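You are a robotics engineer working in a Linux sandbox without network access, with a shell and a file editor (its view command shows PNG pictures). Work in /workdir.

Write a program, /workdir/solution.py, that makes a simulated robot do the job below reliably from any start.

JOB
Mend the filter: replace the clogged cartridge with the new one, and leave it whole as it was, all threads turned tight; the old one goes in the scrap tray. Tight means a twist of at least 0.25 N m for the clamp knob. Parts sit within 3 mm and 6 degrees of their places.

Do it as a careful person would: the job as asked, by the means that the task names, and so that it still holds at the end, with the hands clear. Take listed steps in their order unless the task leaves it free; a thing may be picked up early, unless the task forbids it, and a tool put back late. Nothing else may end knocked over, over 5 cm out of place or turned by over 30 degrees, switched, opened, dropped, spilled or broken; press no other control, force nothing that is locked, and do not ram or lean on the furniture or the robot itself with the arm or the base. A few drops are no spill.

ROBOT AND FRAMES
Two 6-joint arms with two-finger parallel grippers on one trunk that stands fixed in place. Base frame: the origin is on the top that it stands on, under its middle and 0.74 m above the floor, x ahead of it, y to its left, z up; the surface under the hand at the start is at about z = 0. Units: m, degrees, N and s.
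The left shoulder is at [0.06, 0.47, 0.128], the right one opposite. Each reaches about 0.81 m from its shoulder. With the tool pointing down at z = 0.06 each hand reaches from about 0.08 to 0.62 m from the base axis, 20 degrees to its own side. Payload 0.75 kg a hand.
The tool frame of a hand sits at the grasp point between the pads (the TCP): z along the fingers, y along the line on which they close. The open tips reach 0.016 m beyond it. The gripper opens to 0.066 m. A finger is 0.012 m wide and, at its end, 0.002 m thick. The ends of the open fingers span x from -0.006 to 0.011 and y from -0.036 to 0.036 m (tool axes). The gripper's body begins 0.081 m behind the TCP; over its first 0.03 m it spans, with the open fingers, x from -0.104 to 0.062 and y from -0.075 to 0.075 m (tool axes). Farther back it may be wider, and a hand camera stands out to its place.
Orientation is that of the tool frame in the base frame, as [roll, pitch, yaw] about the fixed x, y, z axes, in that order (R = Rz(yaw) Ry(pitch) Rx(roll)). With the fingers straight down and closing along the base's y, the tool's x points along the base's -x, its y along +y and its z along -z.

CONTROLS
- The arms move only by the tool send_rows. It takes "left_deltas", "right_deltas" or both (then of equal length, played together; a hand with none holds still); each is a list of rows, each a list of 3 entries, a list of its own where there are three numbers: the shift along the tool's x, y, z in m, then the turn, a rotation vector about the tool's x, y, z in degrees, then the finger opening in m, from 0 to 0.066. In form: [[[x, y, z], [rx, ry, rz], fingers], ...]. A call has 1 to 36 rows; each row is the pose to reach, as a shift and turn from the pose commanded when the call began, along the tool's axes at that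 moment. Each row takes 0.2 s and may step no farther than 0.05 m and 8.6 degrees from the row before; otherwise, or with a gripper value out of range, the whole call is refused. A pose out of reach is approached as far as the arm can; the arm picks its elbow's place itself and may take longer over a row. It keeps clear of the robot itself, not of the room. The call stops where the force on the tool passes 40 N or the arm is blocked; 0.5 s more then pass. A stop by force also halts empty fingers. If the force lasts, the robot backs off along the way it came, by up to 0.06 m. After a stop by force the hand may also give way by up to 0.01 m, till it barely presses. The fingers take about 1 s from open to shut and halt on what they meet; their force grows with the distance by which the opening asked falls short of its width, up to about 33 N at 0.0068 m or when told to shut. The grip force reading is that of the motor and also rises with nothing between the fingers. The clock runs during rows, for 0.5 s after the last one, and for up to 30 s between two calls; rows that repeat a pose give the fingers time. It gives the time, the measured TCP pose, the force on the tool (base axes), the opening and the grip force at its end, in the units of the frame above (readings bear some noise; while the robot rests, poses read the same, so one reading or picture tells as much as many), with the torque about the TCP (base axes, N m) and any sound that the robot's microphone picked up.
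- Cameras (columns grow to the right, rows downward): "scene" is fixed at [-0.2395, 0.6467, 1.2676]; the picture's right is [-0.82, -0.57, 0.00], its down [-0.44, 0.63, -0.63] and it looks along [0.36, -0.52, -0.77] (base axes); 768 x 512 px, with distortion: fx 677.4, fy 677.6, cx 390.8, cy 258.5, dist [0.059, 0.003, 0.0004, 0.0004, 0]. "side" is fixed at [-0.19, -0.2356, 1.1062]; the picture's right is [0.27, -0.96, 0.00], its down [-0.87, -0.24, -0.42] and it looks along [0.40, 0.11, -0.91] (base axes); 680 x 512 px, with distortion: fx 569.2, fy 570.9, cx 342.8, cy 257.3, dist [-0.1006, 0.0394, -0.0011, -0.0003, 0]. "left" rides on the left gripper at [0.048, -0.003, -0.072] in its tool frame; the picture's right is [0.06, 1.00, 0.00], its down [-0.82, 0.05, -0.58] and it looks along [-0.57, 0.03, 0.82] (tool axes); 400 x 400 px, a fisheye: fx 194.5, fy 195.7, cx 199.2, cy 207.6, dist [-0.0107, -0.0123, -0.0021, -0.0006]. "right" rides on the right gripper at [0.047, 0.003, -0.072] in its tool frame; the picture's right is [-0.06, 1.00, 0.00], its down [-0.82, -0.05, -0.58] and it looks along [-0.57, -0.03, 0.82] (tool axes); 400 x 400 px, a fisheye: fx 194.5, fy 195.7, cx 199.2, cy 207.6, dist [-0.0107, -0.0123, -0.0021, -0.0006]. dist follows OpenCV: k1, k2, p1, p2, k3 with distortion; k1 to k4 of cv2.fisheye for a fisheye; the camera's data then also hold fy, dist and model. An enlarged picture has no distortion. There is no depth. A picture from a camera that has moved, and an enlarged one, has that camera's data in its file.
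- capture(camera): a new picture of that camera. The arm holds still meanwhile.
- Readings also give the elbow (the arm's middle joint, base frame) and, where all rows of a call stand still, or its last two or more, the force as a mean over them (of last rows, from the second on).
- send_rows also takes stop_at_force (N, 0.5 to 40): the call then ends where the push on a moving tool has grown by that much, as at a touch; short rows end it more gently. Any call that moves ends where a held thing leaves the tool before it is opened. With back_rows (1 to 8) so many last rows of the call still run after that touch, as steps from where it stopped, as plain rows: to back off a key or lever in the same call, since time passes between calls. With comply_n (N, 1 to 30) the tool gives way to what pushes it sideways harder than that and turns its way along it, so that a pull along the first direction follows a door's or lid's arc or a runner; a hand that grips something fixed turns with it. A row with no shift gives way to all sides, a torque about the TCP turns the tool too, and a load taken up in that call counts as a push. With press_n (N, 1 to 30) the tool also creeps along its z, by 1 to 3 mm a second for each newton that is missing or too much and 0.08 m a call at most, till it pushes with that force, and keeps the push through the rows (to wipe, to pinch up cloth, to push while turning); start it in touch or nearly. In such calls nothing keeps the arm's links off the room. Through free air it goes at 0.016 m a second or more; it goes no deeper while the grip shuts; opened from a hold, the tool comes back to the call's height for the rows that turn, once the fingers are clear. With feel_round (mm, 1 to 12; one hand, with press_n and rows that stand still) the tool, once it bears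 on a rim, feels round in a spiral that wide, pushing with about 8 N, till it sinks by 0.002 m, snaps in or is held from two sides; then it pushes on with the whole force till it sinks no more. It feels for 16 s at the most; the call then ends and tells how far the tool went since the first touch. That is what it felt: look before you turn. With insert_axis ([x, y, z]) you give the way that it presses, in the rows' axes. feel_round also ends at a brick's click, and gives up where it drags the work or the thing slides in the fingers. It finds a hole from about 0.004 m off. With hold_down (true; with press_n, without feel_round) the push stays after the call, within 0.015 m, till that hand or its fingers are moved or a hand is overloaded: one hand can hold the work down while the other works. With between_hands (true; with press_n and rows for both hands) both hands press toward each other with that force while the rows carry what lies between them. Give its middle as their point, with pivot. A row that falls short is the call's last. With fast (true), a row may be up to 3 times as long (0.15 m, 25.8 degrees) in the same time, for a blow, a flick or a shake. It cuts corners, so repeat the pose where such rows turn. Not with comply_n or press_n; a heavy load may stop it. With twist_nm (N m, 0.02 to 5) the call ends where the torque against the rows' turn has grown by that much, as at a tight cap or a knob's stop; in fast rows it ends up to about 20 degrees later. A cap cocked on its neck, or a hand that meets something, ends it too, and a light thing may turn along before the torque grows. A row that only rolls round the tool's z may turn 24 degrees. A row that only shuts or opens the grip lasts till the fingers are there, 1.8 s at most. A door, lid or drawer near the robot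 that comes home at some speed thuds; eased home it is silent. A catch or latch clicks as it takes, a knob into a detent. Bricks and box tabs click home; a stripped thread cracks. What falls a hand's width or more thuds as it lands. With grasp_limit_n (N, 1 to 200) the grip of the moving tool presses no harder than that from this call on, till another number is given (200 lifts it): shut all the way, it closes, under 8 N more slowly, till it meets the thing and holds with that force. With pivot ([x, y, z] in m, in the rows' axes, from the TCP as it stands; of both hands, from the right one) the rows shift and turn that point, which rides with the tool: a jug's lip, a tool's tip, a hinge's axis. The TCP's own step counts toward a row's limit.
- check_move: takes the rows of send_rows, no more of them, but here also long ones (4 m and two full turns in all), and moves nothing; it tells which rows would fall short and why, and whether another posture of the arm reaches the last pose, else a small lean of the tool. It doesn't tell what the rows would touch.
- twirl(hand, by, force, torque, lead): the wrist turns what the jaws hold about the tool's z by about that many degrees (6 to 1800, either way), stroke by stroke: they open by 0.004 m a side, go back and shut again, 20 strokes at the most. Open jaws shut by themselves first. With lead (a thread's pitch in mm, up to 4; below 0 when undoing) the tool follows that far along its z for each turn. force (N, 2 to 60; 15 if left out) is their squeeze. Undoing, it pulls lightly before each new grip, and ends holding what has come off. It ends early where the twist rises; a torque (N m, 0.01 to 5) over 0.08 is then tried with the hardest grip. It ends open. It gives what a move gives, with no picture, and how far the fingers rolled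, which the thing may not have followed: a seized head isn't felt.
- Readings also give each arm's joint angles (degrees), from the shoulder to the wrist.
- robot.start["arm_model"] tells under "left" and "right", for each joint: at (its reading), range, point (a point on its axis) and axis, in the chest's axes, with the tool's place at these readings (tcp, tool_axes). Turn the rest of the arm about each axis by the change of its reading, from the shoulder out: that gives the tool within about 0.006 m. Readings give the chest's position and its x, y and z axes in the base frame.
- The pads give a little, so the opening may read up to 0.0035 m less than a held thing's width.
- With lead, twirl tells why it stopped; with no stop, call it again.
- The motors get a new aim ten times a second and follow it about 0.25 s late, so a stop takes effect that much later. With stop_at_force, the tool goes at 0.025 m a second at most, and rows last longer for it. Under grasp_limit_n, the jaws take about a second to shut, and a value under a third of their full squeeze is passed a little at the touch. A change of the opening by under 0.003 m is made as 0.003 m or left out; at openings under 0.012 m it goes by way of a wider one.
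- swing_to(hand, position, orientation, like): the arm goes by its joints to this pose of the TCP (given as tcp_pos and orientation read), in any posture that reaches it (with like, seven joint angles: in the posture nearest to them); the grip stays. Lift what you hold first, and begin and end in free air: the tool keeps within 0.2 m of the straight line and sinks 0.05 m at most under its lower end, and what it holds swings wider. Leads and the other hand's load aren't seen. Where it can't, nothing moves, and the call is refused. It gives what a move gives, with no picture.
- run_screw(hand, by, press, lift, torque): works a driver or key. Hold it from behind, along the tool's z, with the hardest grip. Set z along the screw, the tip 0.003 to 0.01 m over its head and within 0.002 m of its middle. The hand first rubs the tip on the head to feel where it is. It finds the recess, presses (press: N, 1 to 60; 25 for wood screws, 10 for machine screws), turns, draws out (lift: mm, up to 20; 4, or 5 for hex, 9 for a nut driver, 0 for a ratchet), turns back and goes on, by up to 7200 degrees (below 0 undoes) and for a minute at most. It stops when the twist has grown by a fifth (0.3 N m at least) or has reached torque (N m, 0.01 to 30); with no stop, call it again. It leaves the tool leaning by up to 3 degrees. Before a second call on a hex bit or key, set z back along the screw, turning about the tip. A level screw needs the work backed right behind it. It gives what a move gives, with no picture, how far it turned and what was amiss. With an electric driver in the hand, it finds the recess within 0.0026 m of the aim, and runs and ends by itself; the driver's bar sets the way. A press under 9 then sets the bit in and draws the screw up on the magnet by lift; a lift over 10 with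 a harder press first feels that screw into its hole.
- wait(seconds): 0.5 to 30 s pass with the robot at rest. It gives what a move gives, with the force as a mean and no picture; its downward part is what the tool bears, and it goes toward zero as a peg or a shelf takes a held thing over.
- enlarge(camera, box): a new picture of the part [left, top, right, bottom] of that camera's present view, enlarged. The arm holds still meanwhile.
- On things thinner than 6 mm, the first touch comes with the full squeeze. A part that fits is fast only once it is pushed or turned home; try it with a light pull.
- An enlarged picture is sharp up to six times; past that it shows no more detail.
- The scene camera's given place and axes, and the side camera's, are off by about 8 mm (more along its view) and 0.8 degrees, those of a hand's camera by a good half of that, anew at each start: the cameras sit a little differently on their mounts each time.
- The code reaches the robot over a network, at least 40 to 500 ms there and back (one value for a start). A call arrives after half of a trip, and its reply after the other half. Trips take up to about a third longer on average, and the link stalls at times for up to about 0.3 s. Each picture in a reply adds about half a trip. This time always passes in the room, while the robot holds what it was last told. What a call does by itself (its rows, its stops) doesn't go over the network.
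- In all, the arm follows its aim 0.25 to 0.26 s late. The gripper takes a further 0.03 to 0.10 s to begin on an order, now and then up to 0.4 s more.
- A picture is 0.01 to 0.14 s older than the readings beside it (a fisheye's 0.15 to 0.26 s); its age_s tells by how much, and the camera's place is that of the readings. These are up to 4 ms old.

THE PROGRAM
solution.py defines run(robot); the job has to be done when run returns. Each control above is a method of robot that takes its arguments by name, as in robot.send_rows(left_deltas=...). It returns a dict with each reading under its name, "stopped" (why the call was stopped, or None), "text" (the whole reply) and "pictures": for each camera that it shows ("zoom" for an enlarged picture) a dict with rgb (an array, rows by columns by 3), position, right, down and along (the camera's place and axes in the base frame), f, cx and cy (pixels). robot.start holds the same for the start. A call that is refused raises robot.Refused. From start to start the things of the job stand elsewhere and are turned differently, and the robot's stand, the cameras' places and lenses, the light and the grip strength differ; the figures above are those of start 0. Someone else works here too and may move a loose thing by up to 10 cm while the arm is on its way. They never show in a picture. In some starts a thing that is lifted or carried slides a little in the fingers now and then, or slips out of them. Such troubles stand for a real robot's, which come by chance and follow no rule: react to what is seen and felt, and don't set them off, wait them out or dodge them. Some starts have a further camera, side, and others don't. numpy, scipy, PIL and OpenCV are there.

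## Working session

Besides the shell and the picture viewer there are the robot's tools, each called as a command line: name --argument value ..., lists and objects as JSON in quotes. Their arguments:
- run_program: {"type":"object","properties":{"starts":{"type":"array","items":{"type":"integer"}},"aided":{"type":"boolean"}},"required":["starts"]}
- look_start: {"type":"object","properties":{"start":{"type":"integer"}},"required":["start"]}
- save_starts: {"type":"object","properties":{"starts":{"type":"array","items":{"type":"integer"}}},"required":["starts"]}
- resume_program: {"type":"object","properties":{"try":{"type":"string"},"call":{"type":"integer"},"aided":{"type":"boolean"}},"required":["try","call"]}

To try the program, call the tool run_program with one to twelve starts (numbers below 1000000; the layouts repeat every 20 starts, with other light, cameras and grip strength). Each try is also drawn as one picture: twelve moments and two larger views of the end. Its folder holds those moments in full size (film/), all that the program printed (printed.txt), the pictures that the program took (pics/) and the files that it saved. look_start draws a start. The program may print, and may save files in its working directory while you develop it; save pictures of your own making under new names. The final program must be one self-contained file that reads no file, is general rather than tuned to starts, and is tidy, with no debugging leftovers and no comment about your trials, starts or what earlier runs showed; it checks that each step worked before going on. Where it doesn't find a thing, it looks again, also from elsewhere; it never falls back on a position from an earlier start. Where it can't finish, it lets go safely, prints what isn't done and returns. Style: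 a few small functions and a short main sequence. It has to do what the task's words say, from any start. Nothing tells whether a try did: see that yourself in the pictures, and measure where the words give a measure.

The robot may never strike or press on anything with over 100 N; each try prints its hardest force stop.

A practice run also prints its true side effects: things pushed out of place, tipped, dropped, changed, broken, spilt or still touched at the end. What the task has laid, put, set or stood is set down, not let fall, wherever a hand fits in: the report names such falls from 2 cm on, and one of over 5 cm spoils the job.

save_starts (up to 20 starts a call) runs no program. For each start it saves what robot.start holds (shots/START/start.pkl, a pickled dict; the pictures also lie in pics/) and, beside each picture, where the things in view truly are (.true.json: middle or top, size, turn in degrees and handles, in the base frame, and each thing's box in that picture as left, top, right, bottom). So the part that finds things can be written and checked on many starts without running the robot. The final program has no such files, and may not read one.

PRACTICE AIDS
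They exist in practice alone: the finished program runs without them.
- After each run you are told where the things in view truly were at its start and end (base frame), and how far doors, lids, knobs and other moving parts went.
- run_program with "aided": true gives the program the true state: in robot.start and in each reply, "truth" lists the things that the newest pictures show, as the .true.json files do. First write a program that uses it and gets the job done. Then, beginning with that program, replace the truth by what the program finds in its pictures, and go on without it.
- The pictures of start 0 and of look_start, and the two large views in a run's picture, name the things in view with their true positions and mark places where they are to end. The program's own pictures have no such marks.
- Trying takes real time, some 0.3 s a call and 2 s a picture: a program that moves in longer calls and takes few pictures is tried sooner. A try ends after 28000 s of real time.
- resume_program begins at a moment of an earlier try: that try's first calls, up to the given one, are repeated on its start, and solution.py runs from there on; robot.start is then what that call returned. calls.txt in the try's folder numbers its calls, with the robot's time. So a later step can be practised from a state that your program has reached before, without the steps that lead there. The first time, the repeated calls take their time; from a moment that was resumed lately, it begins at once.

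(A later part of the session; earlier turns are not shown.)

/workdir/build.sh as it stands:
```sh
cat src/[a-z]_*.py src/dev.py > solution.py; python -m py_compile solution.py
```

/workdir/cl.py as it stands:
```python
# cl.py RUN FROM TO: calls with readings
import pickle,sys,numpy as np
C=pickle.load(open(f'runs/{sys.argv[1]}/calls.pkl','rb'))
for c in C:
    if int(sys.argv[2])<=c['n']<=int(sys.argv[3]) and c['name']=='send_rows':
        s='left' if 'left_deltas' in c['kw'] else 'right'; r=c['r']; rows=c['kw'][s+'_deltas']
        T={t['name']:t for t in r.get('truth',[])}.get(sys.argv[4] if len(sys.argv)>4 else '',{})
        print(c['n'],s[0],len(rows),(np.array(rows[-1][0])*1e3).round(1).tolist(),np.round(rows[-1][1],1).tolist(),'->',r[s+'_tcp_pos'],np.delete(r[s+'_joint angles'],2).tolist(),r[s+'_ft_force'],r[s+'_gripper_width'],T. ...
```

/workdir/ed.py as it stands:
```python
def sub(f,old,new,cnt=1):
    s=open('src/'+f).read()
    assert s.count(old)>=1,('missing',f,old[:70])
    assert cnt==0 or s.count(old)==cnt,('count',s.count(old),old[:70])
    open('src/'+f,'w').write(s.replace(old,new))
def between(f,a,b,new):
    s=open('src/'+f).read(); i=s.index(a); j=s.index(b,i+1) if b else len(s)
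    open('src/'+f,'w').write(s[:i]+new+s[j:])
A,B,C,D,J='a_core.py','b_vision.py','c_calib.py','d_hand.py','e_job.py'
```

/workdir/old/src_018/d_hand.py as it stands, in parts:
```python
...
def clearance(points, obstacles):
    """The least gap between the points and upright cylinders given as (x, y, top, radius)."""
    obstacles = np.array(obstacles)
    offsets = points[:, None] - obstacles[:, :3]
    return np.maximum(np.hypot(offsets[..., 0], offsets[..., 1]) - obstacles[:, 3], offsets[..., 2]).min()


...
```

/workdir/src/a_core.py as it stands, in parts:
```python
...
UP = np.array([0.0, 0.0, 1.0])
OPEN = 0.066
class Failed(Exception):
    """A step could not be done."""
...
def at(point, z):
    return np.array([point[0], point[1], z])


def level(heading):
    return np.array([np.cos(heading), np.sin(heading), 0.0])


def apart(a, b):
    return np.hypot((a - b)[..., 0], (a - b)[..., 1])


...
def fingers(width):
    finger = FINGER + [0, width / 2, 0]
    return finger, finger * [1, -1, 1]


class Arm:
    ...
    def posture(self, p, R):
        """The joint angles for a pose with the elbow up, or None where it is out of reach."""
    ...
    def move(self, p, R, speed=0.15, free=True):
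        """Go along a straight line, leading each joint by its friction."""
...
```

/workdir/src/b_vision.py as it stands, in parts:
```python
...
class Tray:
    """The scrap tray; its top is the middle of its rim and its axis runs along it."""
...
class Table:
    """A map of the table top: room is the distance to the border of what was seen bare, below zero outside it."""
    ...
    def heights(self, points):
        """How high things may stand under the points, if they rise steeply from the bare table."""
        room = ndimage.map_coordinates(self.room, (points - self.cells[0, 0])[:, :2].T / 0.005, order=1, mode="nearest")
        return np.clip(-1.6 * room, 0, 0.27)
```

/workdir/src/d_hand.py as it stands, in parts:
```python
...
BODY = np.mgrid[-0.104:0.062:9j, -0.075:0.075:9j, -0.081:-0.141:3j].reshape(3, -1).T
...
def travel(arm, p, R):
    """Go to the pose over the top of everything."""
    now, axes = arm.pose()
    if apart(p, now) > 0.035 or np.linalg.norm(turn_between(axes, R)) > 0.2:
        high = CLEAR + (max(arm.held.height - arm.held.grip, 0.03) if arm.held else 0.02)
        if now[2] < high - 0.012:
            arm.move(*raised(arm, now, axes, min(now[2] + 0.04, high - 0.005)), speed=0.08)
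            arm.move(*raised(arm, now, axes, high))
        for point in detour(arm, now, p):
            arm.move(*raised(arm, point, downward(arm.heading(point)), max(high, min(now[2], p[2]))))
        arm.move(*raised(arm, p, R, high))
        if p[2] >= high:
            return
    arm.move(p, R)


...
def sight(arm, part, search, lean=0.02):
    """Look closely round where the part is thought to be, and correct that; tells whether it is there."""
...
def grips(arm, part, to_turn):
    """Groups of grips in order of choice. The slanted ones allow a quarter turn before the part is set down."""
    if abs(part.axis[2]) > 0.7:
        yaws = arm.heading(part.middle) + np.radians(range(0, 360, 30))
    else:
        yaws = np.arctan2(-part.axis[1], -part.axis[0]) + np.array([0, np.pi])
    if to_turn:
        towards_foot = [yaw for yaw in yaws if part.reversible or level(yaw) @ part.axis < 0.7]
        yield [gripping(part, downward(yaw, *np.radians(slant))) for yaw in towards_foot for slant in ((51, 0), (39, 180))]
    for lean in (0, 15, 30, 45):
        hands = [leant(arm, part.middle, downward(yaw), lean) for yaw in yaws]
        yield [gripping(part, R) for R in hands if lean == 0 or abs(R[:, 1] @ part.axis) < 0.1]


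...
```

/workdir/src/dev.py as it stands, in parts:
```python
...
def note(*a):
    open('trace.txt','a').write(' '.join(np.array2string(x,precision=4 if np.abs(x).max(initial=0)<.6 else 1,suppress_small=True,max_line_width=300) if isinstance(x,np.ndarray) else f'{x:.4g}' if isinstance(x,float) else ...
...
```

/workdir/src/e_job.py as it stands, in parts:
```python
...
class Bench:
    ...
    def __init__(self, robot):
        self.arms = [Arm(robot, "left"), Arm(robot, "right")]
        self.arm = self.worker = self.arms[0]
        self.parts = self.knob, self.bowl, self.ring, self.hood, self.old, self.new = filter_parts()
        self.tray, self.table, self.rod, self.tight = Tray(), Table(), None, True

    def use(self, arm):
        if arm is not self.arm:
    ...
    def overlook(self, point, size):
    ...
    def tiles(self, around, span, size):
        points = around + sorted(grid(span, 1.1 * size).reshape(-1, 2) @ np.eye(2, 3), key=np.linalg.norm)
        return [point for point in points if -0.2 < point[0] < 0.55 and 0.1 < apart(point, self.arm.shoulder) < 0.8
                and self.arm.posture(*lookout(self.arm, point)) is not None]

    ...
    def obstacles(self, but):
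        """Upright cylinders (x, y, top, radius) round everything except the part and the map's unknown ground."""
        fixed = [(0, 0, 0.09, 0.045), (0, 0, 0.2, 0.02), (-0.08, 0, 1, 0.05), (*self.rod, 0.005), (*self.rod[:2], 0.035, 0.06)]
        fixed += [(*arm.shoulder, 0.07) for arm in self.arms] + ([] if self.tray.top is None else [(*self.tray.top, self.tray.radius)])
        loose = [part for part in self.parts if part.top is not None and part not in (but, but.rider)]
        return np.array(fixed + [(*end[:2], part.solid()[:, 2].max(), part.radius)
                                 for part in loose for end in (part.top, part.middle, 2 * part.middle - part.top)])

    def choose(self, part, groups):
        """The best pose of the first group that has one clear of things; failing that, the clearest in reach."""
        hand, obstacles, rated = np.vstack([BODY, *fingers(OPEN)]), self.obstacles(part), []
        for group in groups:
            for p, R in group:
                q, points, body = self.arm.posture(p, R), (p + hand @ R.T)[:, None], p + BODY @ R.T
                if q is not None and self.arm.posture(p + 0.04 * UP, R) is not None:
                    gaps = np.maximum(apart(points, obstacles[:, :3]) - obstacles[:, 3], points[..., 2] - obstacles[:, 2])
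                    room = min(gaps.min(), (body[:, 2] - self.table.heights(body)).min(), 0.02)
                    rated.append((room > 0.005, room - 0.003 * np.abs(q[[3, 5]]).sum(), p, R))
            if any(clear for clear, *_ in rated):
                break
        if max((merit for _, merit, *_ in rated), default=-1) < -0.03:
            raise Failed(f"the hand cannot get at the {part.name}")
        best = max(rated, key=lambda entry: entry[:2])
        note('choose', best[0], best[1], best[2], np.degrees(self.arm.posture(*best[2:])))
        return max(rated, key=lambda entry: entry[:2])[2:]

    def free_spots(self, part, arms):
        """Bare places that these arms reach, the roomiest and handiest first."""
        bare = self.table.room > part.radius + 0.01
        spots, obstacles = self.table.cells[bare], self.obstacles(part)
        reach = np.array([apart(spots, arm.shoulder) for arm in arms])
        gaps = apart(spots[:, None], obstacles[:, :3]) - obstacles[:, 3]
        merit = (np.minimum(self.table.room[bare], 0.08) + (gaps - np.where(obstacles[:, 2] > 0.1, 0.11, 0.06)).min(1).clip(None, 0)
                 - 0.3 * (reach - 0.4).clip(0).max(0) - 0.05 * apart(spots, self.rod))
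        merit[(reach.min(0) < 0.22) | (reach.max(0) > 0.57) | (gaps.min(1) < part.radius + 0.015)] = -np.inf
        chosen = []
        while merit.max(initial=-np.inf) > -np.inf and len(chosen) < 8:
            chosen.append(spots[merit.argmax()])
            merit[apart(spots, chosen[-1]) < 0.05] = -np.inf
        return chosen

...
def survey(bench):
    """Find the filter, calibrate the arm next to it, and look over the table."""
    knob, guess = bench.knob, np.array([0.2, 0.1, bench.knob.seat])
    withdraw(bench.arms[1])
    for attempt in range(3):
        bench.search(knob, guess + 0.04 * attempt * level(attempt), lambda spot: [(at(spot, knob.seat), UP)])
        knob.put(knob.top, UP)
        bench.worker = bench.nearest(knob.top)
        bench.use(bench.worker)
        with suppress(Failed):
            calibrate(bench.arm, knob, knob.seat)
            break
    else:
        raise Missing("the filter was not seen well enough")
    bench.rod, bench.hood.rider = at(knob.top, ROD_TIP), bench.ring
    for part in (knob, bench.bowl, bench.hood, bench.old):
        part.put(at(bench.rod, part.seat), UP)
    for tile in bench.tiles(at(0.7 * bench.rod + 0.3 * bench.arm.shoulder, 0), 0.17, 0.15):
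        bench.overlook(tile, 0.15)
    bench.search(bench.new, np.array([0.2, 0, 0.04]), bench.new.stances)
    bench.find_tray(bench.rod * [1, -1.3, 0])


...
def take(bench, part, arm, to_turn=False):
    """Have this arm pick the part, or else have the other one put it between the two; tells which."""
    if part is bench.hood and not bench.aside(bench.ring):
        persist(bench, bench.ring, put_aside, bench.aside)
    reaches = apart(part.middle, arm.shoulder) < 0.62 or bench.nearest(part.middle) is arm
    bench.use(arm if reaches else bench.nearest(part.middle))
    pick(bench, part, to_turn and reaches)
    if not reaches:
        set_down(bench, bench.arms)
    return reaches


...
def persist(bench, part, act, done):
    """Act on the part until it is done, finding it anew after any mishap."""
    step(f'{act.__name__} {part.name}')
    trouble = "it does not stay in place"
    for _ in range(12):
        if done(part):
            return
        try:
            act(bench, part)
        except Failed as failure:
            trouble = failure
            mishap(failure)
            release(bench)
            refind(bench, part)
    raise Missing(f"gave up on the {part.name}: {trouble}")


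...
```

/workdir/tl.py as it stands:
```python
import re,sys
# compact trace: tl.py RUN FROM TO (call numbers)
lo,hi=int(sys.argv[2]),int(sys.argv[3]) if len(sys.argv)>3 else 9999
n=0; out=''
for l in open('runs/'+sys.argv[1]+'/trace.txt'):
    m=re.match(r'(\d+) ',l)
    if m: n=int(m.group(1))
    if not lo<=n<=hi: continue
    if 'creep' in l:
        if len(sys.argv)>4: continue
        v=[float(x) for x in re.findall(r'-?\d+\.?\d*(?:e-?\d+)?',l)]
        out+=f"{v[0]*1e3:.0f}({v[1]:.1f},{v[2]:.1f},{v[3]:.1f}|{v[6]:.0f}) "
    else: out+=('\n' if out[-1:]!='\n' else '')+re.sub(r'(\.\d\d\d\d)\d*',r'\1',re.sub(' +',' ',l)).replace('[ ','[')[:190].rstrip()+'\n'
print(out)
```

run_program --starts '[1,2,4,5,6,7,8,9,10,11,12,14]' --aided true

```text
start 1: the program ran to its end; ended at 792 s after 527 calls; force stops 0; side effects: none; picture: runs/022_start1/film.png
truly, at the start (base frame, m): new cartridge middle [0.235, -0.041, 0.036], turned -127.0 degrees; strainer hood middle [0.185, 0.15, 0.092], turned -90.0 degrees; filter bowl middle [0.185, 0.15, 0.082], turned -90.0 degrees; clamp knob middle [0.185, 0.15, 0.144], turned -90.0 degrees; clogged cartridge middle [0.185, 0.15, 0.066], turned -90.0 degrees; scrap tray top [0.195, -0.185, 0.004], turned -90.0 degrees; leaflet middle [0.463, 0.039, 0.133], turned -84.0 degrees; scrap tray middle [0.195, -0.185, 0.018], turned -90.0 degrees
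truly, at the end (base frame, m): new cartridge middle [0.185, 0.15, 0.066], turned -126.0 degrees; strainer hood middle [0.184, 0.15, 0.092], turned -88.0 degrees; filter bowl middle [0.186, 0.15, 0.082], turned -90.0 degrees; clamp knob middle [0.185, 0.15, 0.144], turned 121.0 degrees; clogged cartridge middle [0.196, -0.186, 0.04], turned -120.0 degrees; scrap tray top [0.195, -0.185, 0.004], turned -90.0 degrees; scrap tray middle [0.195, -0.185, 0.018], turned -90.0 degrees

start 2: the program ran to its end; ended at 843 s after 566 calls; force stops 0; side effects: none; picture: runs/022_start2/film.png
truly, at the start (base frame, m): new cartridge middle [0.141, 0.125, 0.036], turned 161.0 degrees; strainer hood middle [0.285, 0.15, 0.092], turned -90.0 degrees; filter bowl middle [0.285, 0.15, 0.082], turned -90.0 degrees; clamp knob middle [0.285, 0.15, 0.144], turned -90.0 degrees; clogged cartridge middle [0.285, 0.15, 0.066], turned -90.0 degrees; scrap tray top [0.295, -0.185, 0.004], turned -90.0 degrees; leaflet middle [0.49, 0.196, 0.133], turned -92.0 degrees; scrap tray middle [0.295, -0.185, 0.018], turned -90.0 degrees
truly, at the end (base frame, m): new cartridge middle [0.286, 0.15, 0.066], turned -179.0 degrees; strainer hood middle [0.285, 0.15, 0.092], turned -92.0 degrees; filter bowl middle [0.285, 0.151, 0.082], turned -88.0 degrees; clamp knob middle [0.285, 0.15, 0.144], turned 11.0 degrees; clogged cartridge middle [0.297, -0.182, 0.04], turned -149.0 degrees; scrap tray top [0.295, -0.185, 0.004], turned -90.0 degrees; leaflet middle [0.49, 0.196, 0.133], turned -92.0 degrees; scrap tray middle [0.295, -0.185, 0.018], turned -90.0 degrees
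344 put_on bowl MISHAP the bowl slipped from the fingers
395 put_on clamp knob MISHAP the clamp knob is not where it was

start 4: the program ran to its end; ended at 759 s after 543 calls; force stops 0; side effects: none; picture: runs/022_start4/film.png
truly, at the start (base frame, m): new cartridge middle [0.152, 0.035, 0.036], turned -121.0 degrees; strainer hood middle [0.285, 0.15, 0.092], turned -90.0 degrees; filter bowl middle [0.285, 0.15, 0.082], turned -90.0 degrees; clamp knob middle [0.285, 0.15, 0.144], turned -90.0 degrees; clogged cartridge middle [0.285, 0.15, 0.066], turned -90.0 degrees; scrap tray top [0.295, -0.185, 0.004], turned -90.0 degrees; leaflet middle [0.518, 0.197, 0.133], turned -100.0 degrees; scrap tray middle [0.295, -0.185, 0.018], turned -90.0 degrees
truly, at the end (base frame, m): new cartridge middle [0.285, 0.15, 0.066], turned -98.0 degrees; strainer hood middle [0.285, 0.151, 0.092], turned -91.0 degrees; filter bowl middle [0.286, 0.151, 0.082], turned -90.0 degrees; clamp knob middle [0.285, 0.15, 0.144], turned -73.0 degrees; clogged cartridge middle [0.298, -0.183, 0.04], turned -99.0 degrees; scrap tray top [0.295, -0.185, 0.004], turned -90.0 degrees; scrap tray middle [0.295, -0.185, 0.018], turned -90.0 degrees; leaflet middle [0.518, 0.197, 0.133], turned -100.0 degrees

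start 5: the program ran to its end; ended at 738 s after 514 calls; force stops 0; side effects: none; picture: runs/022_start5/film.png
truly, at the start (base frame, m): new cartridge middle [0.182, -0.02, 0.036], turned -154.0 degrees; strainer hood middle [0.185, 0.15, 0.092], turned -90.0 degrees; spacer ring middle [0.185, 0.15, 0.115], turned -90.0 degrees; filter bowl middle [0.185, 0.15, 0.082], turned -90.0 degrees; clamp knob middle [0.185, 0.15, 0.144], turned -90.0 degrees; clogged cartridge middle [0.185, 0.15, 0.066], turned -90.0 degrees; scrap tray top [0.195, -0.185, 0.004], turned -90.0 degrees; leaflet middle [0.412, 0.126, 0.133], turned -110.0 degrees; scrap tray middle [0.195, -0.185, 0.018], turned -90.0 degrees
truly, at the end (base frame, m): new cartridge middle [0.185, 0.15, 0.066], turned -146.0 degrees; strainer hood middle [0.185, 0.149, 0.092], turned -60.0 degrees; spacer ring middle [0.185, 0.149, 0.115], turned -60.0 degrees; filter bowl middle [0.184, 0.15, 0.082], turned -89.0 degrees; clamp knob middle [0.185, 0.15, 0.144], turned 175.0 degrees; clogged cartridge middle [0.199, -0.185, 0.04], turned 47.0 degrees; scrap tray top [0.195, -0.185, 0.004], turned -90.0 degrees; leaflet middle [0.412, 0.126, 0.133], turned -110.0 degrees; scrap tray middle [0.195, -0.185, 0.018], turned -90.0 degrees

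start 6: the program ran to its end; ended at 892 s after 519 calls; force stops 0; side effects: none; picture: runs/022_start6/film.png
truly, at the start (base frame, m): new cartridge middle [0.211, -0.024, 0.036], turned -51.0 degrees; strainer hood middle [0.285, 0.15, 0.092], turned -90.0 degrees; spacer ring middle [0.285, 0.15, 0.115], turned -90.0 degrees; filter bowl middle [0.285, 0.15, 0.082], turned -90.0 degrees; clamp knob middle [0.285, 0.15, 0.144], turned -90.0 degrees; clogged cartridge middle [0.285, 0.15, 0.066], turned -90.0 degrees; scrap tray top [0.232, -0.145, 0.004], turned -87.0 degrees; leaflet middle [0.454, 0.063, 0.133], turned -97.0 degrees; scrap tray middle [0.232, -0.145, 0.018], turned -87.0 degrees
truly, at the end (base frame, m): new cartridge middle [0.286, 0.15, 0.066], turned -33.0 degrees; strainer hood middle [0.286, 0.15, 0.092], turned -106.0 degrees; spacer ring middle [0.286, 0.15, 0.115], turned -106.0 degrees; filter bowl middle [0.285, 0.151, 0.082], turned -91.0 degrees; clamp knob middle [0.285, 0.15, 0.144], turned 36.0 degrees; clogged cartridge middle [0.235, -0.143, 0.04], turned -137.0 degrees; scrap tray top [0.232, -0.145, 0.004], turned -87.0 degrees

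start 7: the program ran to its end; ended at 2222 s after 1228 calls; force stops 0; side effects: none; picture: runs/022_start7/film.png
truly, at the start (base frame, m): new cartridge middle [0.178, -0.004, 0.036], turned -76.0 degrees; strainer hood middle [0.185, 0.15, 0.092], turned -90.0 degrees; filter bowl middle [0.185, 0.15, 0.082], turned -90.0 degrees; clamp knob middle [0.185, 0.15, 0.144], turned -90.0 degrees; clogged cartridge middle [0.185, 0.15, 0.066], turned -90.0 degrees; scrap tray top [0.195, -0.185, 0.004], turned -90.0 degrees; leaflet middle [0.407, 0.163, 0.133], turned -80.0 degrees; scrap tray middle [0.195, -0.185, 0.018], turned -90.0 degrees
truly, at the end (base frame, m): new cartridge middle [0.184, 0.149, 0.066], turned -68.0 degrees; strainer hood middle [0.185, 0.15, 0.092], turned -88.0 degrees; filter bowl middle [0.185, 0.149, 0.082], turned -90.0 degrees; clamp knob middle [0.185, 0.15, 0.144], turned 153.0 degrees; clogged cartridge middle [-0.025, 0.094, 0.036], turned 179.0 degrees; scrap tray top [0.195, -0.185, 0.004], turned -90.0 degrees; leaflet middle [0.407, 0.163, 0.133], turned -80.0 degrees; scrap tray middle [0.195, -0.185, 0.018], turned -90.0 degrees
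437 put_in_tray clogged cartridge MISHAP the clogged cartridge is not where it was
453 put_in_tray clogged cartridge MISHAP the move fell short
522 put_in_tray clogged cartridge MISHAP the move fell short
590 put_in_tray clogged cartridge MISHAP the move fell short
660 put_in_tray clogged cartridge MISHAP the move fell short
732 put_in_tray clogged cartridge MISHAP the move fell short
805 put_in_tray clogged cartridge MISHAP the move fell short
876 put_in_tray clogged cartridge MISHAP the move fell short
948 put_in_tray clogged cartridge MISHAP the move fell short
1019 put_in_tray clogged cartridge MISHAP the move fell short
1091 put_in_tray clogged cartridge MISHAP the move fell short
1161 put_in_tray clogged cartridge MISHAP the move fell short
Not finished, the clogged cartridge is not in the scrap tray: gave up on the clogged cartridge: the move fell short

start 8: the program ran to its end; ended at 666 s after 370 calls; force stops 0; side effects: none; picture: runs/022_start8/film.png
truly, at the start (base frame, m): new cartridge middle [0.13, -0.026, 0.036], turned 33.0 degrees; strainer hood middle [0.335, 0.1, 0.092], turned -90.0 degrees; spacer ring middle [0.335, 0.1, 0.115], turned -90.0 degrees; filter bowl middle [0.335, 0.1, 0.082], turned -90.0 degrees; clamp knob middle [0.335, 0.1, 0.144], turned -90.0 degrees; clogged cartridge middle [0.335, 0.1, 0.066], turned -90.0 degrees; scrap tray top [0.345, -0.235, 0.004], turned -90.0 degrees; scrap tray middle [0.345, -0.235, 0.018], turned -90.0 degrees; leaflet middle [0.621, 0.047, 0.133], turned -96.0 degrees
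truly, at the end (base frame, m): new cartridge middle [0.336, 0.1, 0.066], turned 54.0 degrees; strainer hood middle [0.197, 0.203, 0.014], turned -100.0 degrees; spacer ring middle [0.197, 0.203, 0.037], turned -101.0 degrees; filter bowl middle [0.333, 0.241, 0.052], turned -77.0 degrees; clamp knob middle [0.198, 0.122, 0.01], turned 116.0 degrees; clogged cartridge middle [0.131, 0.074, 0.036], turned -117.0 degrees; scrap tray top [0.345, -0.235, 0.004], turned -90.0 degrees; scrap tray middle [0.345, -0.235, 0.018], turned -90.0 degrees
240 put_on new cartridge MISHAP the new cartridge is not where it was
251 put_on new cartridge MISHAP the left hand cannot reach [ 0.192 -0.091  0.116]
258 put_on new cartridge MISHAP the left hand cannot reach [ 0.192 -0.092  0.117]
265 put_on new cartridge MISHAP the left hand cannot reach [ 0.193 -0.092  0.118]
272 put_on new cartridge MISHAP the left hand cannot reach [ 0.193 -0.092  0.118]
279 put_on new cartridge MISHAP the left hand cannot reach [ 0.193 -0.092  0.117]
286 put_on new cartridge MISHAP the left hand cannot reach [ 0.193 -0.092  0.118]
293 put_on new cartridge MISHAP the left hand cannot reach [ 0.193 -0.092  0.117]
300 put_on new cartridge MISHAP the left hand cannot reach [ 0.193 -0.092  0.118]
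307 put_on new cartridge MISHAP the left hand cannot reach [ 0.193 -0.092  0.117]
314 put_on new cartridge MISHAP the left hand cannot reach [ 0.192 -0.092  0.117]
Not finished, the filter is not put together again: gave up on the new cartridge: the left hand cannot reach [ 0.192 -0.092  0.117]

start 9: the program ran to its end; ended at 878 s after 518 calls; force stops 0; side effects: none; picture: runs/022_start9/film.png
truly, at the start (base frame, m): new cartridge middle [0.176, 0.002, 0.036], turned 76.0 degrees; strainer hood middle [0.185, 0.15, 0.092], turned -90.0 degrees; filter bowl middle [0.185, 0.15, 0.082], turned -90.0 degrees; clamp knob middle [0.185, 0.15, 0.144], turned -90.0 degrees; clogged cartridge middle [0.185, 0.15, 0.066], turned -90.0 degrees; scrap tray top [0.195, -0.185, 0.004], turned -90.0 degrees; leaflet middle [0.453, 0.24, 0.133], turned -79.0 degrees; scrap tray middle [0.195, -0.185, 0.018], turned -90.0 degrees
truly, at the end (base frame, m): new cartridge middle [0.185, 0.149, 0.066], turned 84.0 degrees; strainer hood middle [0.185, 0.149, 0.092], turned -103.0 degrees; filter bowl middle [0.185, 0.15, 0.082], turned -105.0 degrees; clamp knob middle [0.185, 0.15, 0.144], turned -117.0 degrees; clogged cartridge middle [0.196, -0.187, 0.04], turned -88.0 degrees; scrap tray top [0.195, -0.185, 0.004], turned -90.0 degrees; leaflet middle [0.453, 0.24, 0.133], turned -79.0 degrees; scrap tray middle [0.195, -0.185, 0.018], turned -90.0 degrees

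start 10: the program ran to its end; ended at 797 s after 550 calls; force stops 0; side effects: none; picture: runs/022_start10/film.png
truly, at the start (base frame, m): new cartridge middle [0.206, -0.057, 0.036], turned 116.0 degrees; strainer hood middle [0.185, 0.15, 0.092], turned -90.0 degrees; filter bowl middle [0.185, 0.15, 0.082], turned -90.0 degrees; clamp knob middle [0.185, 0.15, 0.144], turned -90.0 degrees; clogged cartridge middle [0.185, 0.15, 0.066], turned -90.0 degrees; scrap tray top [0.195, -0.185, 0.004], turned -90.0 degrees; leaflet middle [0.436, 0.216, 0.133], turned -92.0 degrees; scrap tray middle [0.195, -0.185, 0.018], turned -90.0 degrees
truly, at the end (base frame, m): new cartridge middle [0.184, 0.15, 0.066], turned 122.0 degrees; strainer hood middle [0.185, 0.149, 0.092], turned -88.0 degrees; filter bowl middle [0.185, 0.149, 0.082], turned -90.0 degrees; clamp knob middle [0.185, 0.15, 0.144], turned -126.0 degrees; clogged cartridge middle [0.199, -0.181, 0.04], turned -134.0 degrees; scrap tray top [0.195, -0.185, 0.004], turned -90.0 degrees; leaflet middle [0.436, 0.216, 0.133], turned -92.0 degrees; scrap tray middle [0.195, -0.185, 0.018], turned -90.0 degrees
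368 put_on clamp knob MISHAP the clamp knob is not where it was

start 11: the program ran to its end; ended at 759 s after 541 calls; force stops 0; side effects: none; picture: runs/022_start11/film.png
truly, at the start (base frame, m): new cartridge middle [0.143, -0.021, 0.036], turned 43.0 degrees; strainer hood middle [0.185, 0.15, 0.092], turned -90.0 degrees; filter bowl middle [0.185, 0.15, 0.082], turned -90.0 degrees; clamp knob middle [0.185, 0.15, 0.144], turned -90.0 degrees; clogged cartridge middle [0.185, 0.15, 0.066], turned -90.0 degrees; scrap tray top [0.195, -0.185, 0.004], turned -90.0 degrees; leaflet middle [0.425, 0.285, 0.133], turned -107.0 degrees; scrap tray middle [0.195, -0.185, 0.018], turned -90.0 degrees
truly, at the end (base frame, m): new cartridge middle [0.185, 0.15, 0.066], turned 56.0 degrees; strainer hood middle [0.185, 0.151, 0.092], turned -59.0 degrees; filter bowl middle [0.186, 0.15, 0.082], turned -90.0 degrees; clamp knob middle [0.185, 0.15, 0.144], turned -122.0 degrees; clogged cartridge middle [0.195, -0.187, 0.04], turned -97.0 degrees; scrap tray top [0.195, -0.185, 0.004], turned -90.0 degrees; leaflet middle [0.425, 0.285, 0.133], turned -107.0 degrees; scrap tray middle [0.195, -0.185, 0.018], turned -90.0 degrees

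start 12: the program ran to its end; ended at 804 s after 528 calls; force stops 0; side effects: none; picture: runs/022_start12/film.png
truly, at the start (base frame, m): new cartridge middle [0.138, 0.077, 0.036], turned 120.0 degrees; strainer hood middle [0.235, 0.1, 0.092], turned -90.0 degrees; spacer ring middle [0.235, 0.1, 0.115], turned -90.0 degrees; filter bowl middle [0.235, 0.1, 0.082], turned -90.0 degrees; clamp knob middle [0.235, 0.1, 0.144], turned -90.0 degrees; clogged cartridge middle [0.235, 0.1, 0.066], turned -90.0 degrees; scrap tray top [0.178, -0.104, 0.004], turned -34.0 degrees; leaflet middle [0.554, 0.129, 0.133], turned -86.0 degrees; scrap tray middle [0.178, -0.104, 0.018], turned -34.0 degrees
truly, at the end (base frame, m): new cartridge middle [0.236, 0.099, 0.066], turned 134.0 degrees; strainer hood middle [0.235, 0.1, 0.092], turned -89.0 degrees; spacer ring middle [0.235, 0.1, 0.115], turned -89.0 degrees; filter bowl middle [0.235, 0.101, 0.082], turned -93.0 degrees; clamp knob middle [0.235, 0.1, 0.144], turned 148.0 degrees; clogged cartridge middle [0.177, -0.103, 0.04], turned -151.0 degrees; scrap tray top [0.178, -0.104, 0.004], turned -34.0 degrees

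start 14: the program ran to its end; ended at 735 s after 506 calls; force stops 0; side effects: none; picture: runs/022_start14/film.png
truly, at the start (base frame, m): new cartridge middle [0.332, 0.073, 0.036], turned 114.0 degrees; strainer hood middle [0.235, 0.1, 0.092], turned -90.0 degrees; spacer ring middle [0.235, 0.1, 0.115], turned -90.0 degrees; filter bowl middle [0.235, 0.1, 0.082], turned -90.0 degrees; clamp knob middle [0.235, 0.1, 0.144], turned -90.0 degrees; clogged cartridge middle [0.235, 0.1, 0.066], turned -90.0 degrees; scrap tray top [0.176, -0.069, 0.004], turned 21.0 degrees; leaflet middle [0.515, 0.215, 0.133], turned -102.0 degrees; scrap tray middle [0.176, -0.069, 0.018], turned 21.0 degrees
truly, at the end (base frame, m): new cartridge middle [0.235, 0.099, 0.066], turned 75.0 degrees; strainer hood middle [0.235, 0.099, 0.092], turned -83.0 degrees; spacer ring middle [0.235, 0.099, 0.115], turned -85.0 degrees; filter bowl middle [0.235, 0.101, 0.082], turned -91.0 degrees; clamp knob middle [0.235, 0.1, 0.144], turned 175.0 degrees; clogged cartridge middle [0.177, -0.071, 0.04], turned -103.0 degrees; scrap tray top [0.176, -0.069, 0.004], turned 21.0 degrees; leaflet middle [0.515, 0.215, 0.133], turned -102.0 degrees
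```

```bash
cd /workdir && python3 tl.py 022_start7 432 470 x | cut -c1-170; python3 cl.py 022_start7 446 456 | cut -c1-330 | grep -v '^left_el\|^left j'; grep -n "down clogged" -B3 runs/022_start7/trace.txt | head -3
```

```text
434 #69 saw clamp knob [0.1726 0.1474 0.1537] moved [1.2 1.5 -0.2] axis [-0.0, -0.0, 1.0] tool [-0.5 2.3 48.7] 0.89 0.89 T[0.185, 0.15, 0.144] 0
434 ===== put_in_tray clogged cartridge
choose True 0.0167 [-0.0963 0.1593 0.062 ] [-117. 6.5 115.2 -2.9 55.9 -60.2]
437 #70 saw clogged cartridge [-0.086 0.1414 0.1002] moved [10.3 -17.9 28.2] axis [0.02, -0.0, 1.0] tool [12.7 15.3 12.5] 0.04 0.08 T[-0.025, 0.094, 0.036] 0
437 MISHAP the clogged cartridge is not where it was
445 #72 saw clogged cartridge [-0.0379 0.0968 0.0782] moved [-0.1 1. 6.2] axis [0.0, 0.01, 1.0] tool [-22. 79.8 242.5] 0.86 0.71 T[-0.025, 0.094, 0.036] 0
fingers [3.1 3. 5.4] 0.6545
453 MISHAP the move fell short
459 #76 saw clogged cartridge [0.0461 0.0047 0.0417] moved [36.4 -27.4 -30.3] axis [0.99, 0.17, -0.0] tool [47.6 -62.5 320.1] 0.62 0.47 T[-0.025, 0.094, 0.036] 0
460 #77 saw clogged cartridge [0.0488 0.0382 0.0098] moved [35.2 26.3 -62.2] axis [0.98, 0.17, 0.0] tool [45.8 -70.5 365.7] 0.65 0.50 T[-0.025, 0.094, 0.036] 0
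461 #78 saw clogged cartridge [-0.0333 0.0323 0.0047] moved [-34.5 -23.5 -67.3] axis [-1.0, -0.04, -0.05] tool [43.7 11.5 374.6] 0.58 0.51 T[-0.025, 0.094, 0.036] 0
466 #81 saw clogged cartridge [-0.0321 0.0013 0.0334] moved [-36.3 -23.4 -38.6] axis [-1.0, -0.03, 0.02] tool [-47.2 -19.9 342.9] 0.62 0.55 T[-0.025, 0.094, 0.036] 0

446 l 16 [141.8, 262.9, -28.1] [-11.7, 17.5, -57.5] -> [0.2281, 0.2136, 0.3042] [58.6, -9.9, 86.4, -2.8, 101.3, -0.3] [-3.5, 6.4, -7.5] 0.0657     
447 l 13 [183.6, 211.0, -17.1] [-3.6, 2.6, -58.1] -> [0.3062, 0.4778, 0.3227] [0.6, -20.3, 92.4, -3.1, 105.4, 0.3] [-5.9, -0.8, -6.9] 0.0657     
448 r 12 [62.9, 247.0, 17.7] [-1.1, -0.3, -55.3] -> [0.2356, -0.2257, 0.2986] [54.1, -9.6, 87.1, 0.3, 102.7, -0.4] [-3.8, -5.1, -6.1] 0.0659     
449 r 12 [147.8, 214.0, -2.9] [-0.9, -0.0, -53.4] -> [-0.0212, -0.223, 0.2992] [108.1, -17.4, 94.5, 0.1, 102.8, -0.2] [3.3, -5.0, -6.4] 0.0659     
451 r 3 [1.2, -41.2, -1.4] [0.3, 0.1, 9.1] -> [0.0164, -0.211, 0.3015] [99.4, -16.8, 93.6, 0.1, 103.1, -0.2] [0.8, -5.4, -6.4] 0.0659     
453 r 20 [-279.5, 7.7, 56.4] [-0.0, -9.9, -0.6] -> [-0.0173, -0.0345, 0.2668] [100.1, 13.6, 64.8, -0.1, 95.9, 0.2] [4.7, -17.2, -7.5] 0.0657      95.9, 0.2]
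right_elbow: [0.037, -0.3429, 0.406]
right hand out of reach, approached as far as the arm can: row 13 (row 13: the arm would meet the robot's body; short by 0.011 m and 0.0 degrees)
right joints allow a turn
454 r 1 [0.0, 0.0, 0.0] [0.0, 0.0, 0.0] -> [-0.0173, -0.0346, 0.2669] [100.1, 13.7, 64.6, -0.1, 96.1, 0.2] [4.3, -16.6, -4.7] 0.0657     
455 r 1 [0.0, 0.0, 0.0] [0.0, 0.0, 0.0] -> [-0.0173, -0.0346, 0.2669] [100.1, 13.7, 64.6, -0.1, 96.1, 0.2] [3.0, -16.2, -4.9] 0.0657     
456 r 5 [-2.0, 0.3, -38.7] [0.0, -0.0, 0.2] -> [-0.0197, -0.0341, 0.3054] [100.4, 16.1, 53.6, -0.2, 104.2, 0.1] [1.4, -12.4, -8.4] 0.0659     
111-   creep 0.0657 [ 0.2  0.3 -1.1] [-2.4 -4.9  1. ]
112-   creep 0.063 [-0.9 -0.6  0.3] [0.4 2.8 4.6]
113-   creep 0.0603 [-0.9 -0.7  3. ] [ 1.5  3.2 11.4]
```

View /workdir/runs/022_start7/film.png

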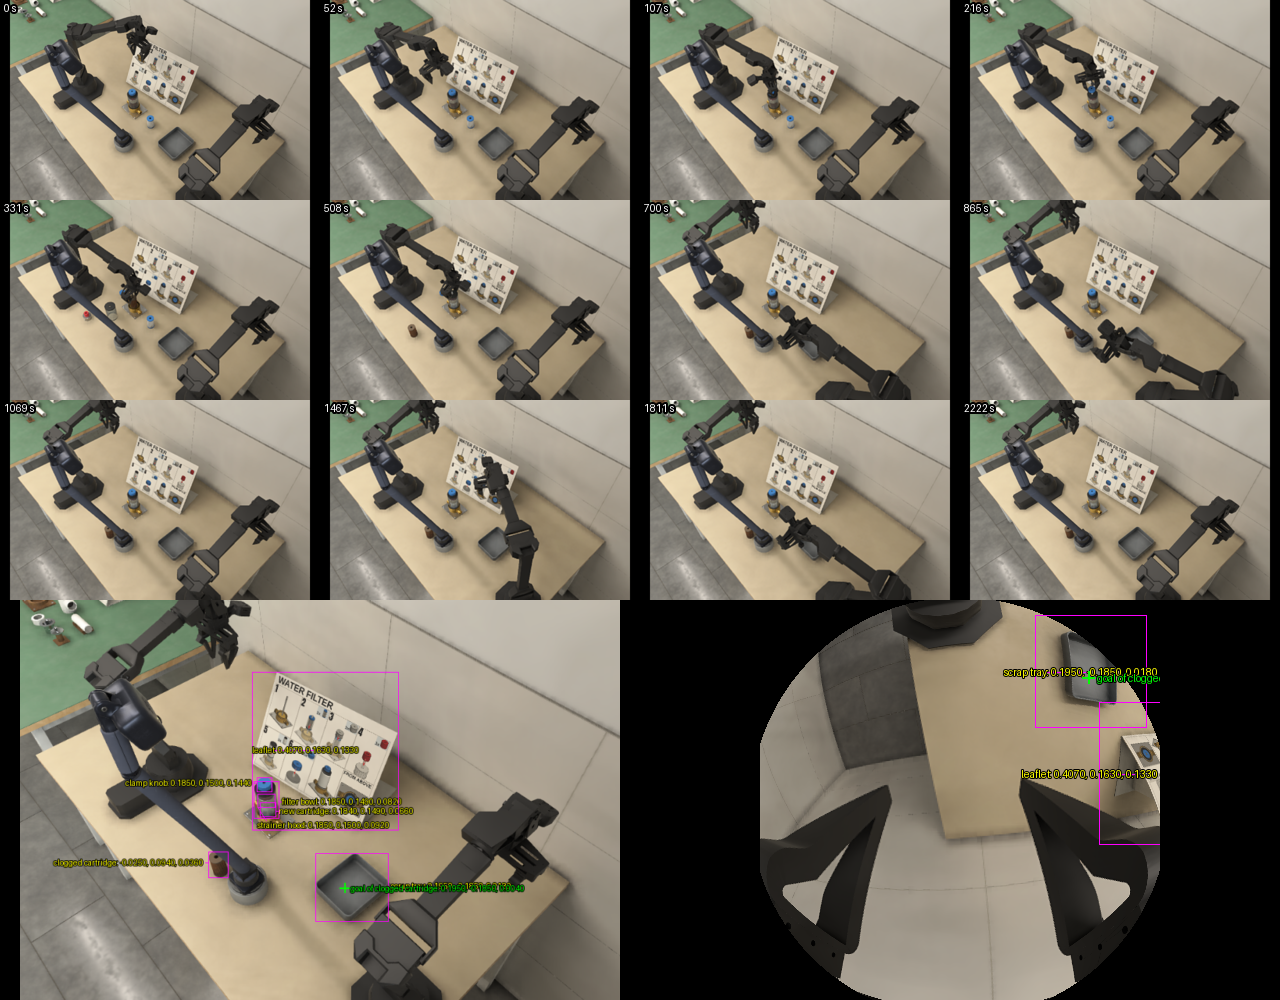

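```bash
cd /workdir && python3 - <<'E'
from ed import *
sub(J,'''self.rod, self.tight = Tray(), Table(), None, True
''','''self.rod, self.tight = Tray(), Table(), None, True
        self.chosen, self.shunned = [], []
''')
sub(J,'(0, 0, 0.2, 0.02), (-0.08, 0, 1, 0.05)','(-0.02, 0, 0.19, 0.04), (-0.08, 0, 1, 0.055)')
between(J,'    def choose(','    def free_spots','''    def clearance(self, part, p, R):
        """The room round the open hand in this pose; a pose that has led to trouble counts as cramped."""
        points, body, obstacles = p + np.vstack([BODY, *fingers(OPEN)])[:, None] @ R.T, p + BODY @ R.T, self.obstacles(part)
        gaps = np.maximum(apart(points, obstacles[:, :3]) - obstacles[:, 3], points[..., 2] - obstacles[:, 2])
        troubles = sum(np.linalg.norm(p - place) < 0.015 and np.linalg.norm(R - axes) < 0.3 for place, axes in self.shunned)
        return min(gaps.min(), (body[:, 2] - self.table.heights(body)).min(), 0.02) - 0.008 * troubles

    def choose(self, part, groups):
        """The best pose of the first group that has one clear of things; failing that, the clearest in reach."""
        rated = []
        for group in groups:
            for p, R in group:
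                q = self.arm.posture(p, R)
                if q is not None and self.arm.posture(p + 0.055 * UP, R) is not None:
                    room = self.clearance(part, p, R)
                    rated += [(room > 0.005, room - 0.003 * np.abs(q[[3, 5]]).sum(), p, R)] * bool(room > -0.03)
            if any(clear for clear, *_ in rated):
                break
        if not rated:
            raise Failed(f"the hand cannot get at the {part.name}")
        best = max(rated, key=lambda entry: entry[:2])
        note('choose', best[0], best[1], best[2], np.degrees(self.arm.posture(*best[2:])))
        self.chosen = [best[2:]]
        return best[2:]

''')
sub(J,'''- 0.05 * apart(spots, self.rod))''','''- 0.05 * apart(spots, self.rod) - 0.3 * (0.2 - spots[:, 0]).clip(0))''')
sub(J,'''    for tile in bench.tiles(at(0.7 * bench.rod + 0.3 * bench.arm.shoulder, 0), 0.17, 0.15):
        bench.overlook(tile, 0.15)
''','''    for reach, inwards in ((0.27, 75), (0.27, 35), (0.27, -5), (0.42, -10), (0.44, 15), (0.46, 40), (0.48, 65)):
        shoulder = bench.arm.shoulder
        bench.overlook(at(shoulder + reach * level(np.radians(inwards) * -np.sign(shoulder[1])), 0), 0.15)
''')
sub(J,'''apart(part.middle, arm.shoulder) < 0.62 or bench''','''(apart(part.middle, arm.shoulder) < 0.6 and part.middle[0] > 0.1) or bench''')
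sub(J,'''        if to_turn:
            return set_down''','''        if bench.arm.held_axis[2] > -0.99:
            return set_down''')
sub(D,'''            arm.move(p, R)
            if sight(''','''            with suppress(Failed):
                arm.move(p, R)
            if sight(''')
sub(J,'''            trouble = failure
''','''            trouble = failure
            bench.shunned += bench.chosen
''')
E
sh build.sh; python3 tl.py 022_start2 336 372 | cut -c1-600
```

```text
338 #57 saw bowl [0.1689 0.2286 0.1037] moved [0.0063 -0.5224 -0.2621] axis [-0.0, -0.0, 1.0] tool [-1.1 -0.1 38.9] 0.85 0.92 T[0.166, 0.227, 0.052] 0
340 #58 saw bowl [0.1687 0.2288 0.1039] moved [-0.2325 0.2777 0.1735] axis [-0.0, 0.0, 1.0] tool [0.2 0.8 28. ] 0.85 0.93 T[0.166, 0.227, 0.052] 0
343 close bowl 0.0563
344 send_rows STOPPED stopped in row 4 (left hand): the held thing left the tool; the commanded pose is now the measured one
344 MISHAP the bowl slipped from the fingers
350 #60 saw bowl [0.1712 0.2275 0.1032] moved [0. 1.6 -0.8] axis [-0.01, 0.01, 1.0] tool [42.5 1.6 203.5] 0.96 0.98 T[0.168, 0.225, 0.052] 0
choose True 0.0196 [0.1712 0.2275 0.0952] [-65. -11.3 128.7 2.1 62.9 4.6]
353 #61 saw bowl [0.1708 0.2266 0.1036] moved [-0.3 -1. 0.4] axis [-0.0, 0.0, 1.0] tool [1.3 -0.8 38.3] 0.86 0.94 T[0.168, 0.225, 0.052] 0
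355 #62 saw bowl [0.171 0.227 0.1039] moved [0.2016 0.4057 0.2771] axis [0.0, 0.0, 1.0] tool [0.2 -0.7 28.1] 0.84 0.93 T[0.168, 0.225, 0.052] 0
357 close bowl 0.0563
362 #63 saw bowl [0.2902 0.151 0.264 ] moved [0.6 -0.7 -5. ] axis [0.02, -0.04, 1.0] tool [-1. -0.1 -3.5] 0.66 0.92 T[0.286, 0.15, 0.213] 3
252(-1.0,1.7,-1.2|3) 243(-0.5,1.1,-1.3|3) 234(-0.3,1.1,-2.8|3) 225(-0.2,1.0,-2.4|2) 216(-0.1,0.9,-1.8|2) 208(-0.2,1.1,-2.1|2) 199(-0.3,0.9,-0.1|4) 190(-0.9,1.9,1.4|3) 181(0.1,0.6,0.5|3) 172(-0.3,0.9,0.5|2) 163(-0.4,1.1,0.7|3) 154(-0.6,1.2,-0.2|2) 149(-0.7,0.3,-0.8|3) 146(-0.7,0.5,-0.6|2) 143(-0.1,0.1,1.0|1) 140(-0.6,0.5,-0.1|2) 138(-0.4,0.5,-0.3|2) 135(-0.6,0.4,-0.8|3) 132(-0.2,0.2,0.3|2) 129(-0.3,0.5,0.5|9) 127(-0.3,0.5,3.2|8) 124(-0.3,0.5,6.0|16) 
```

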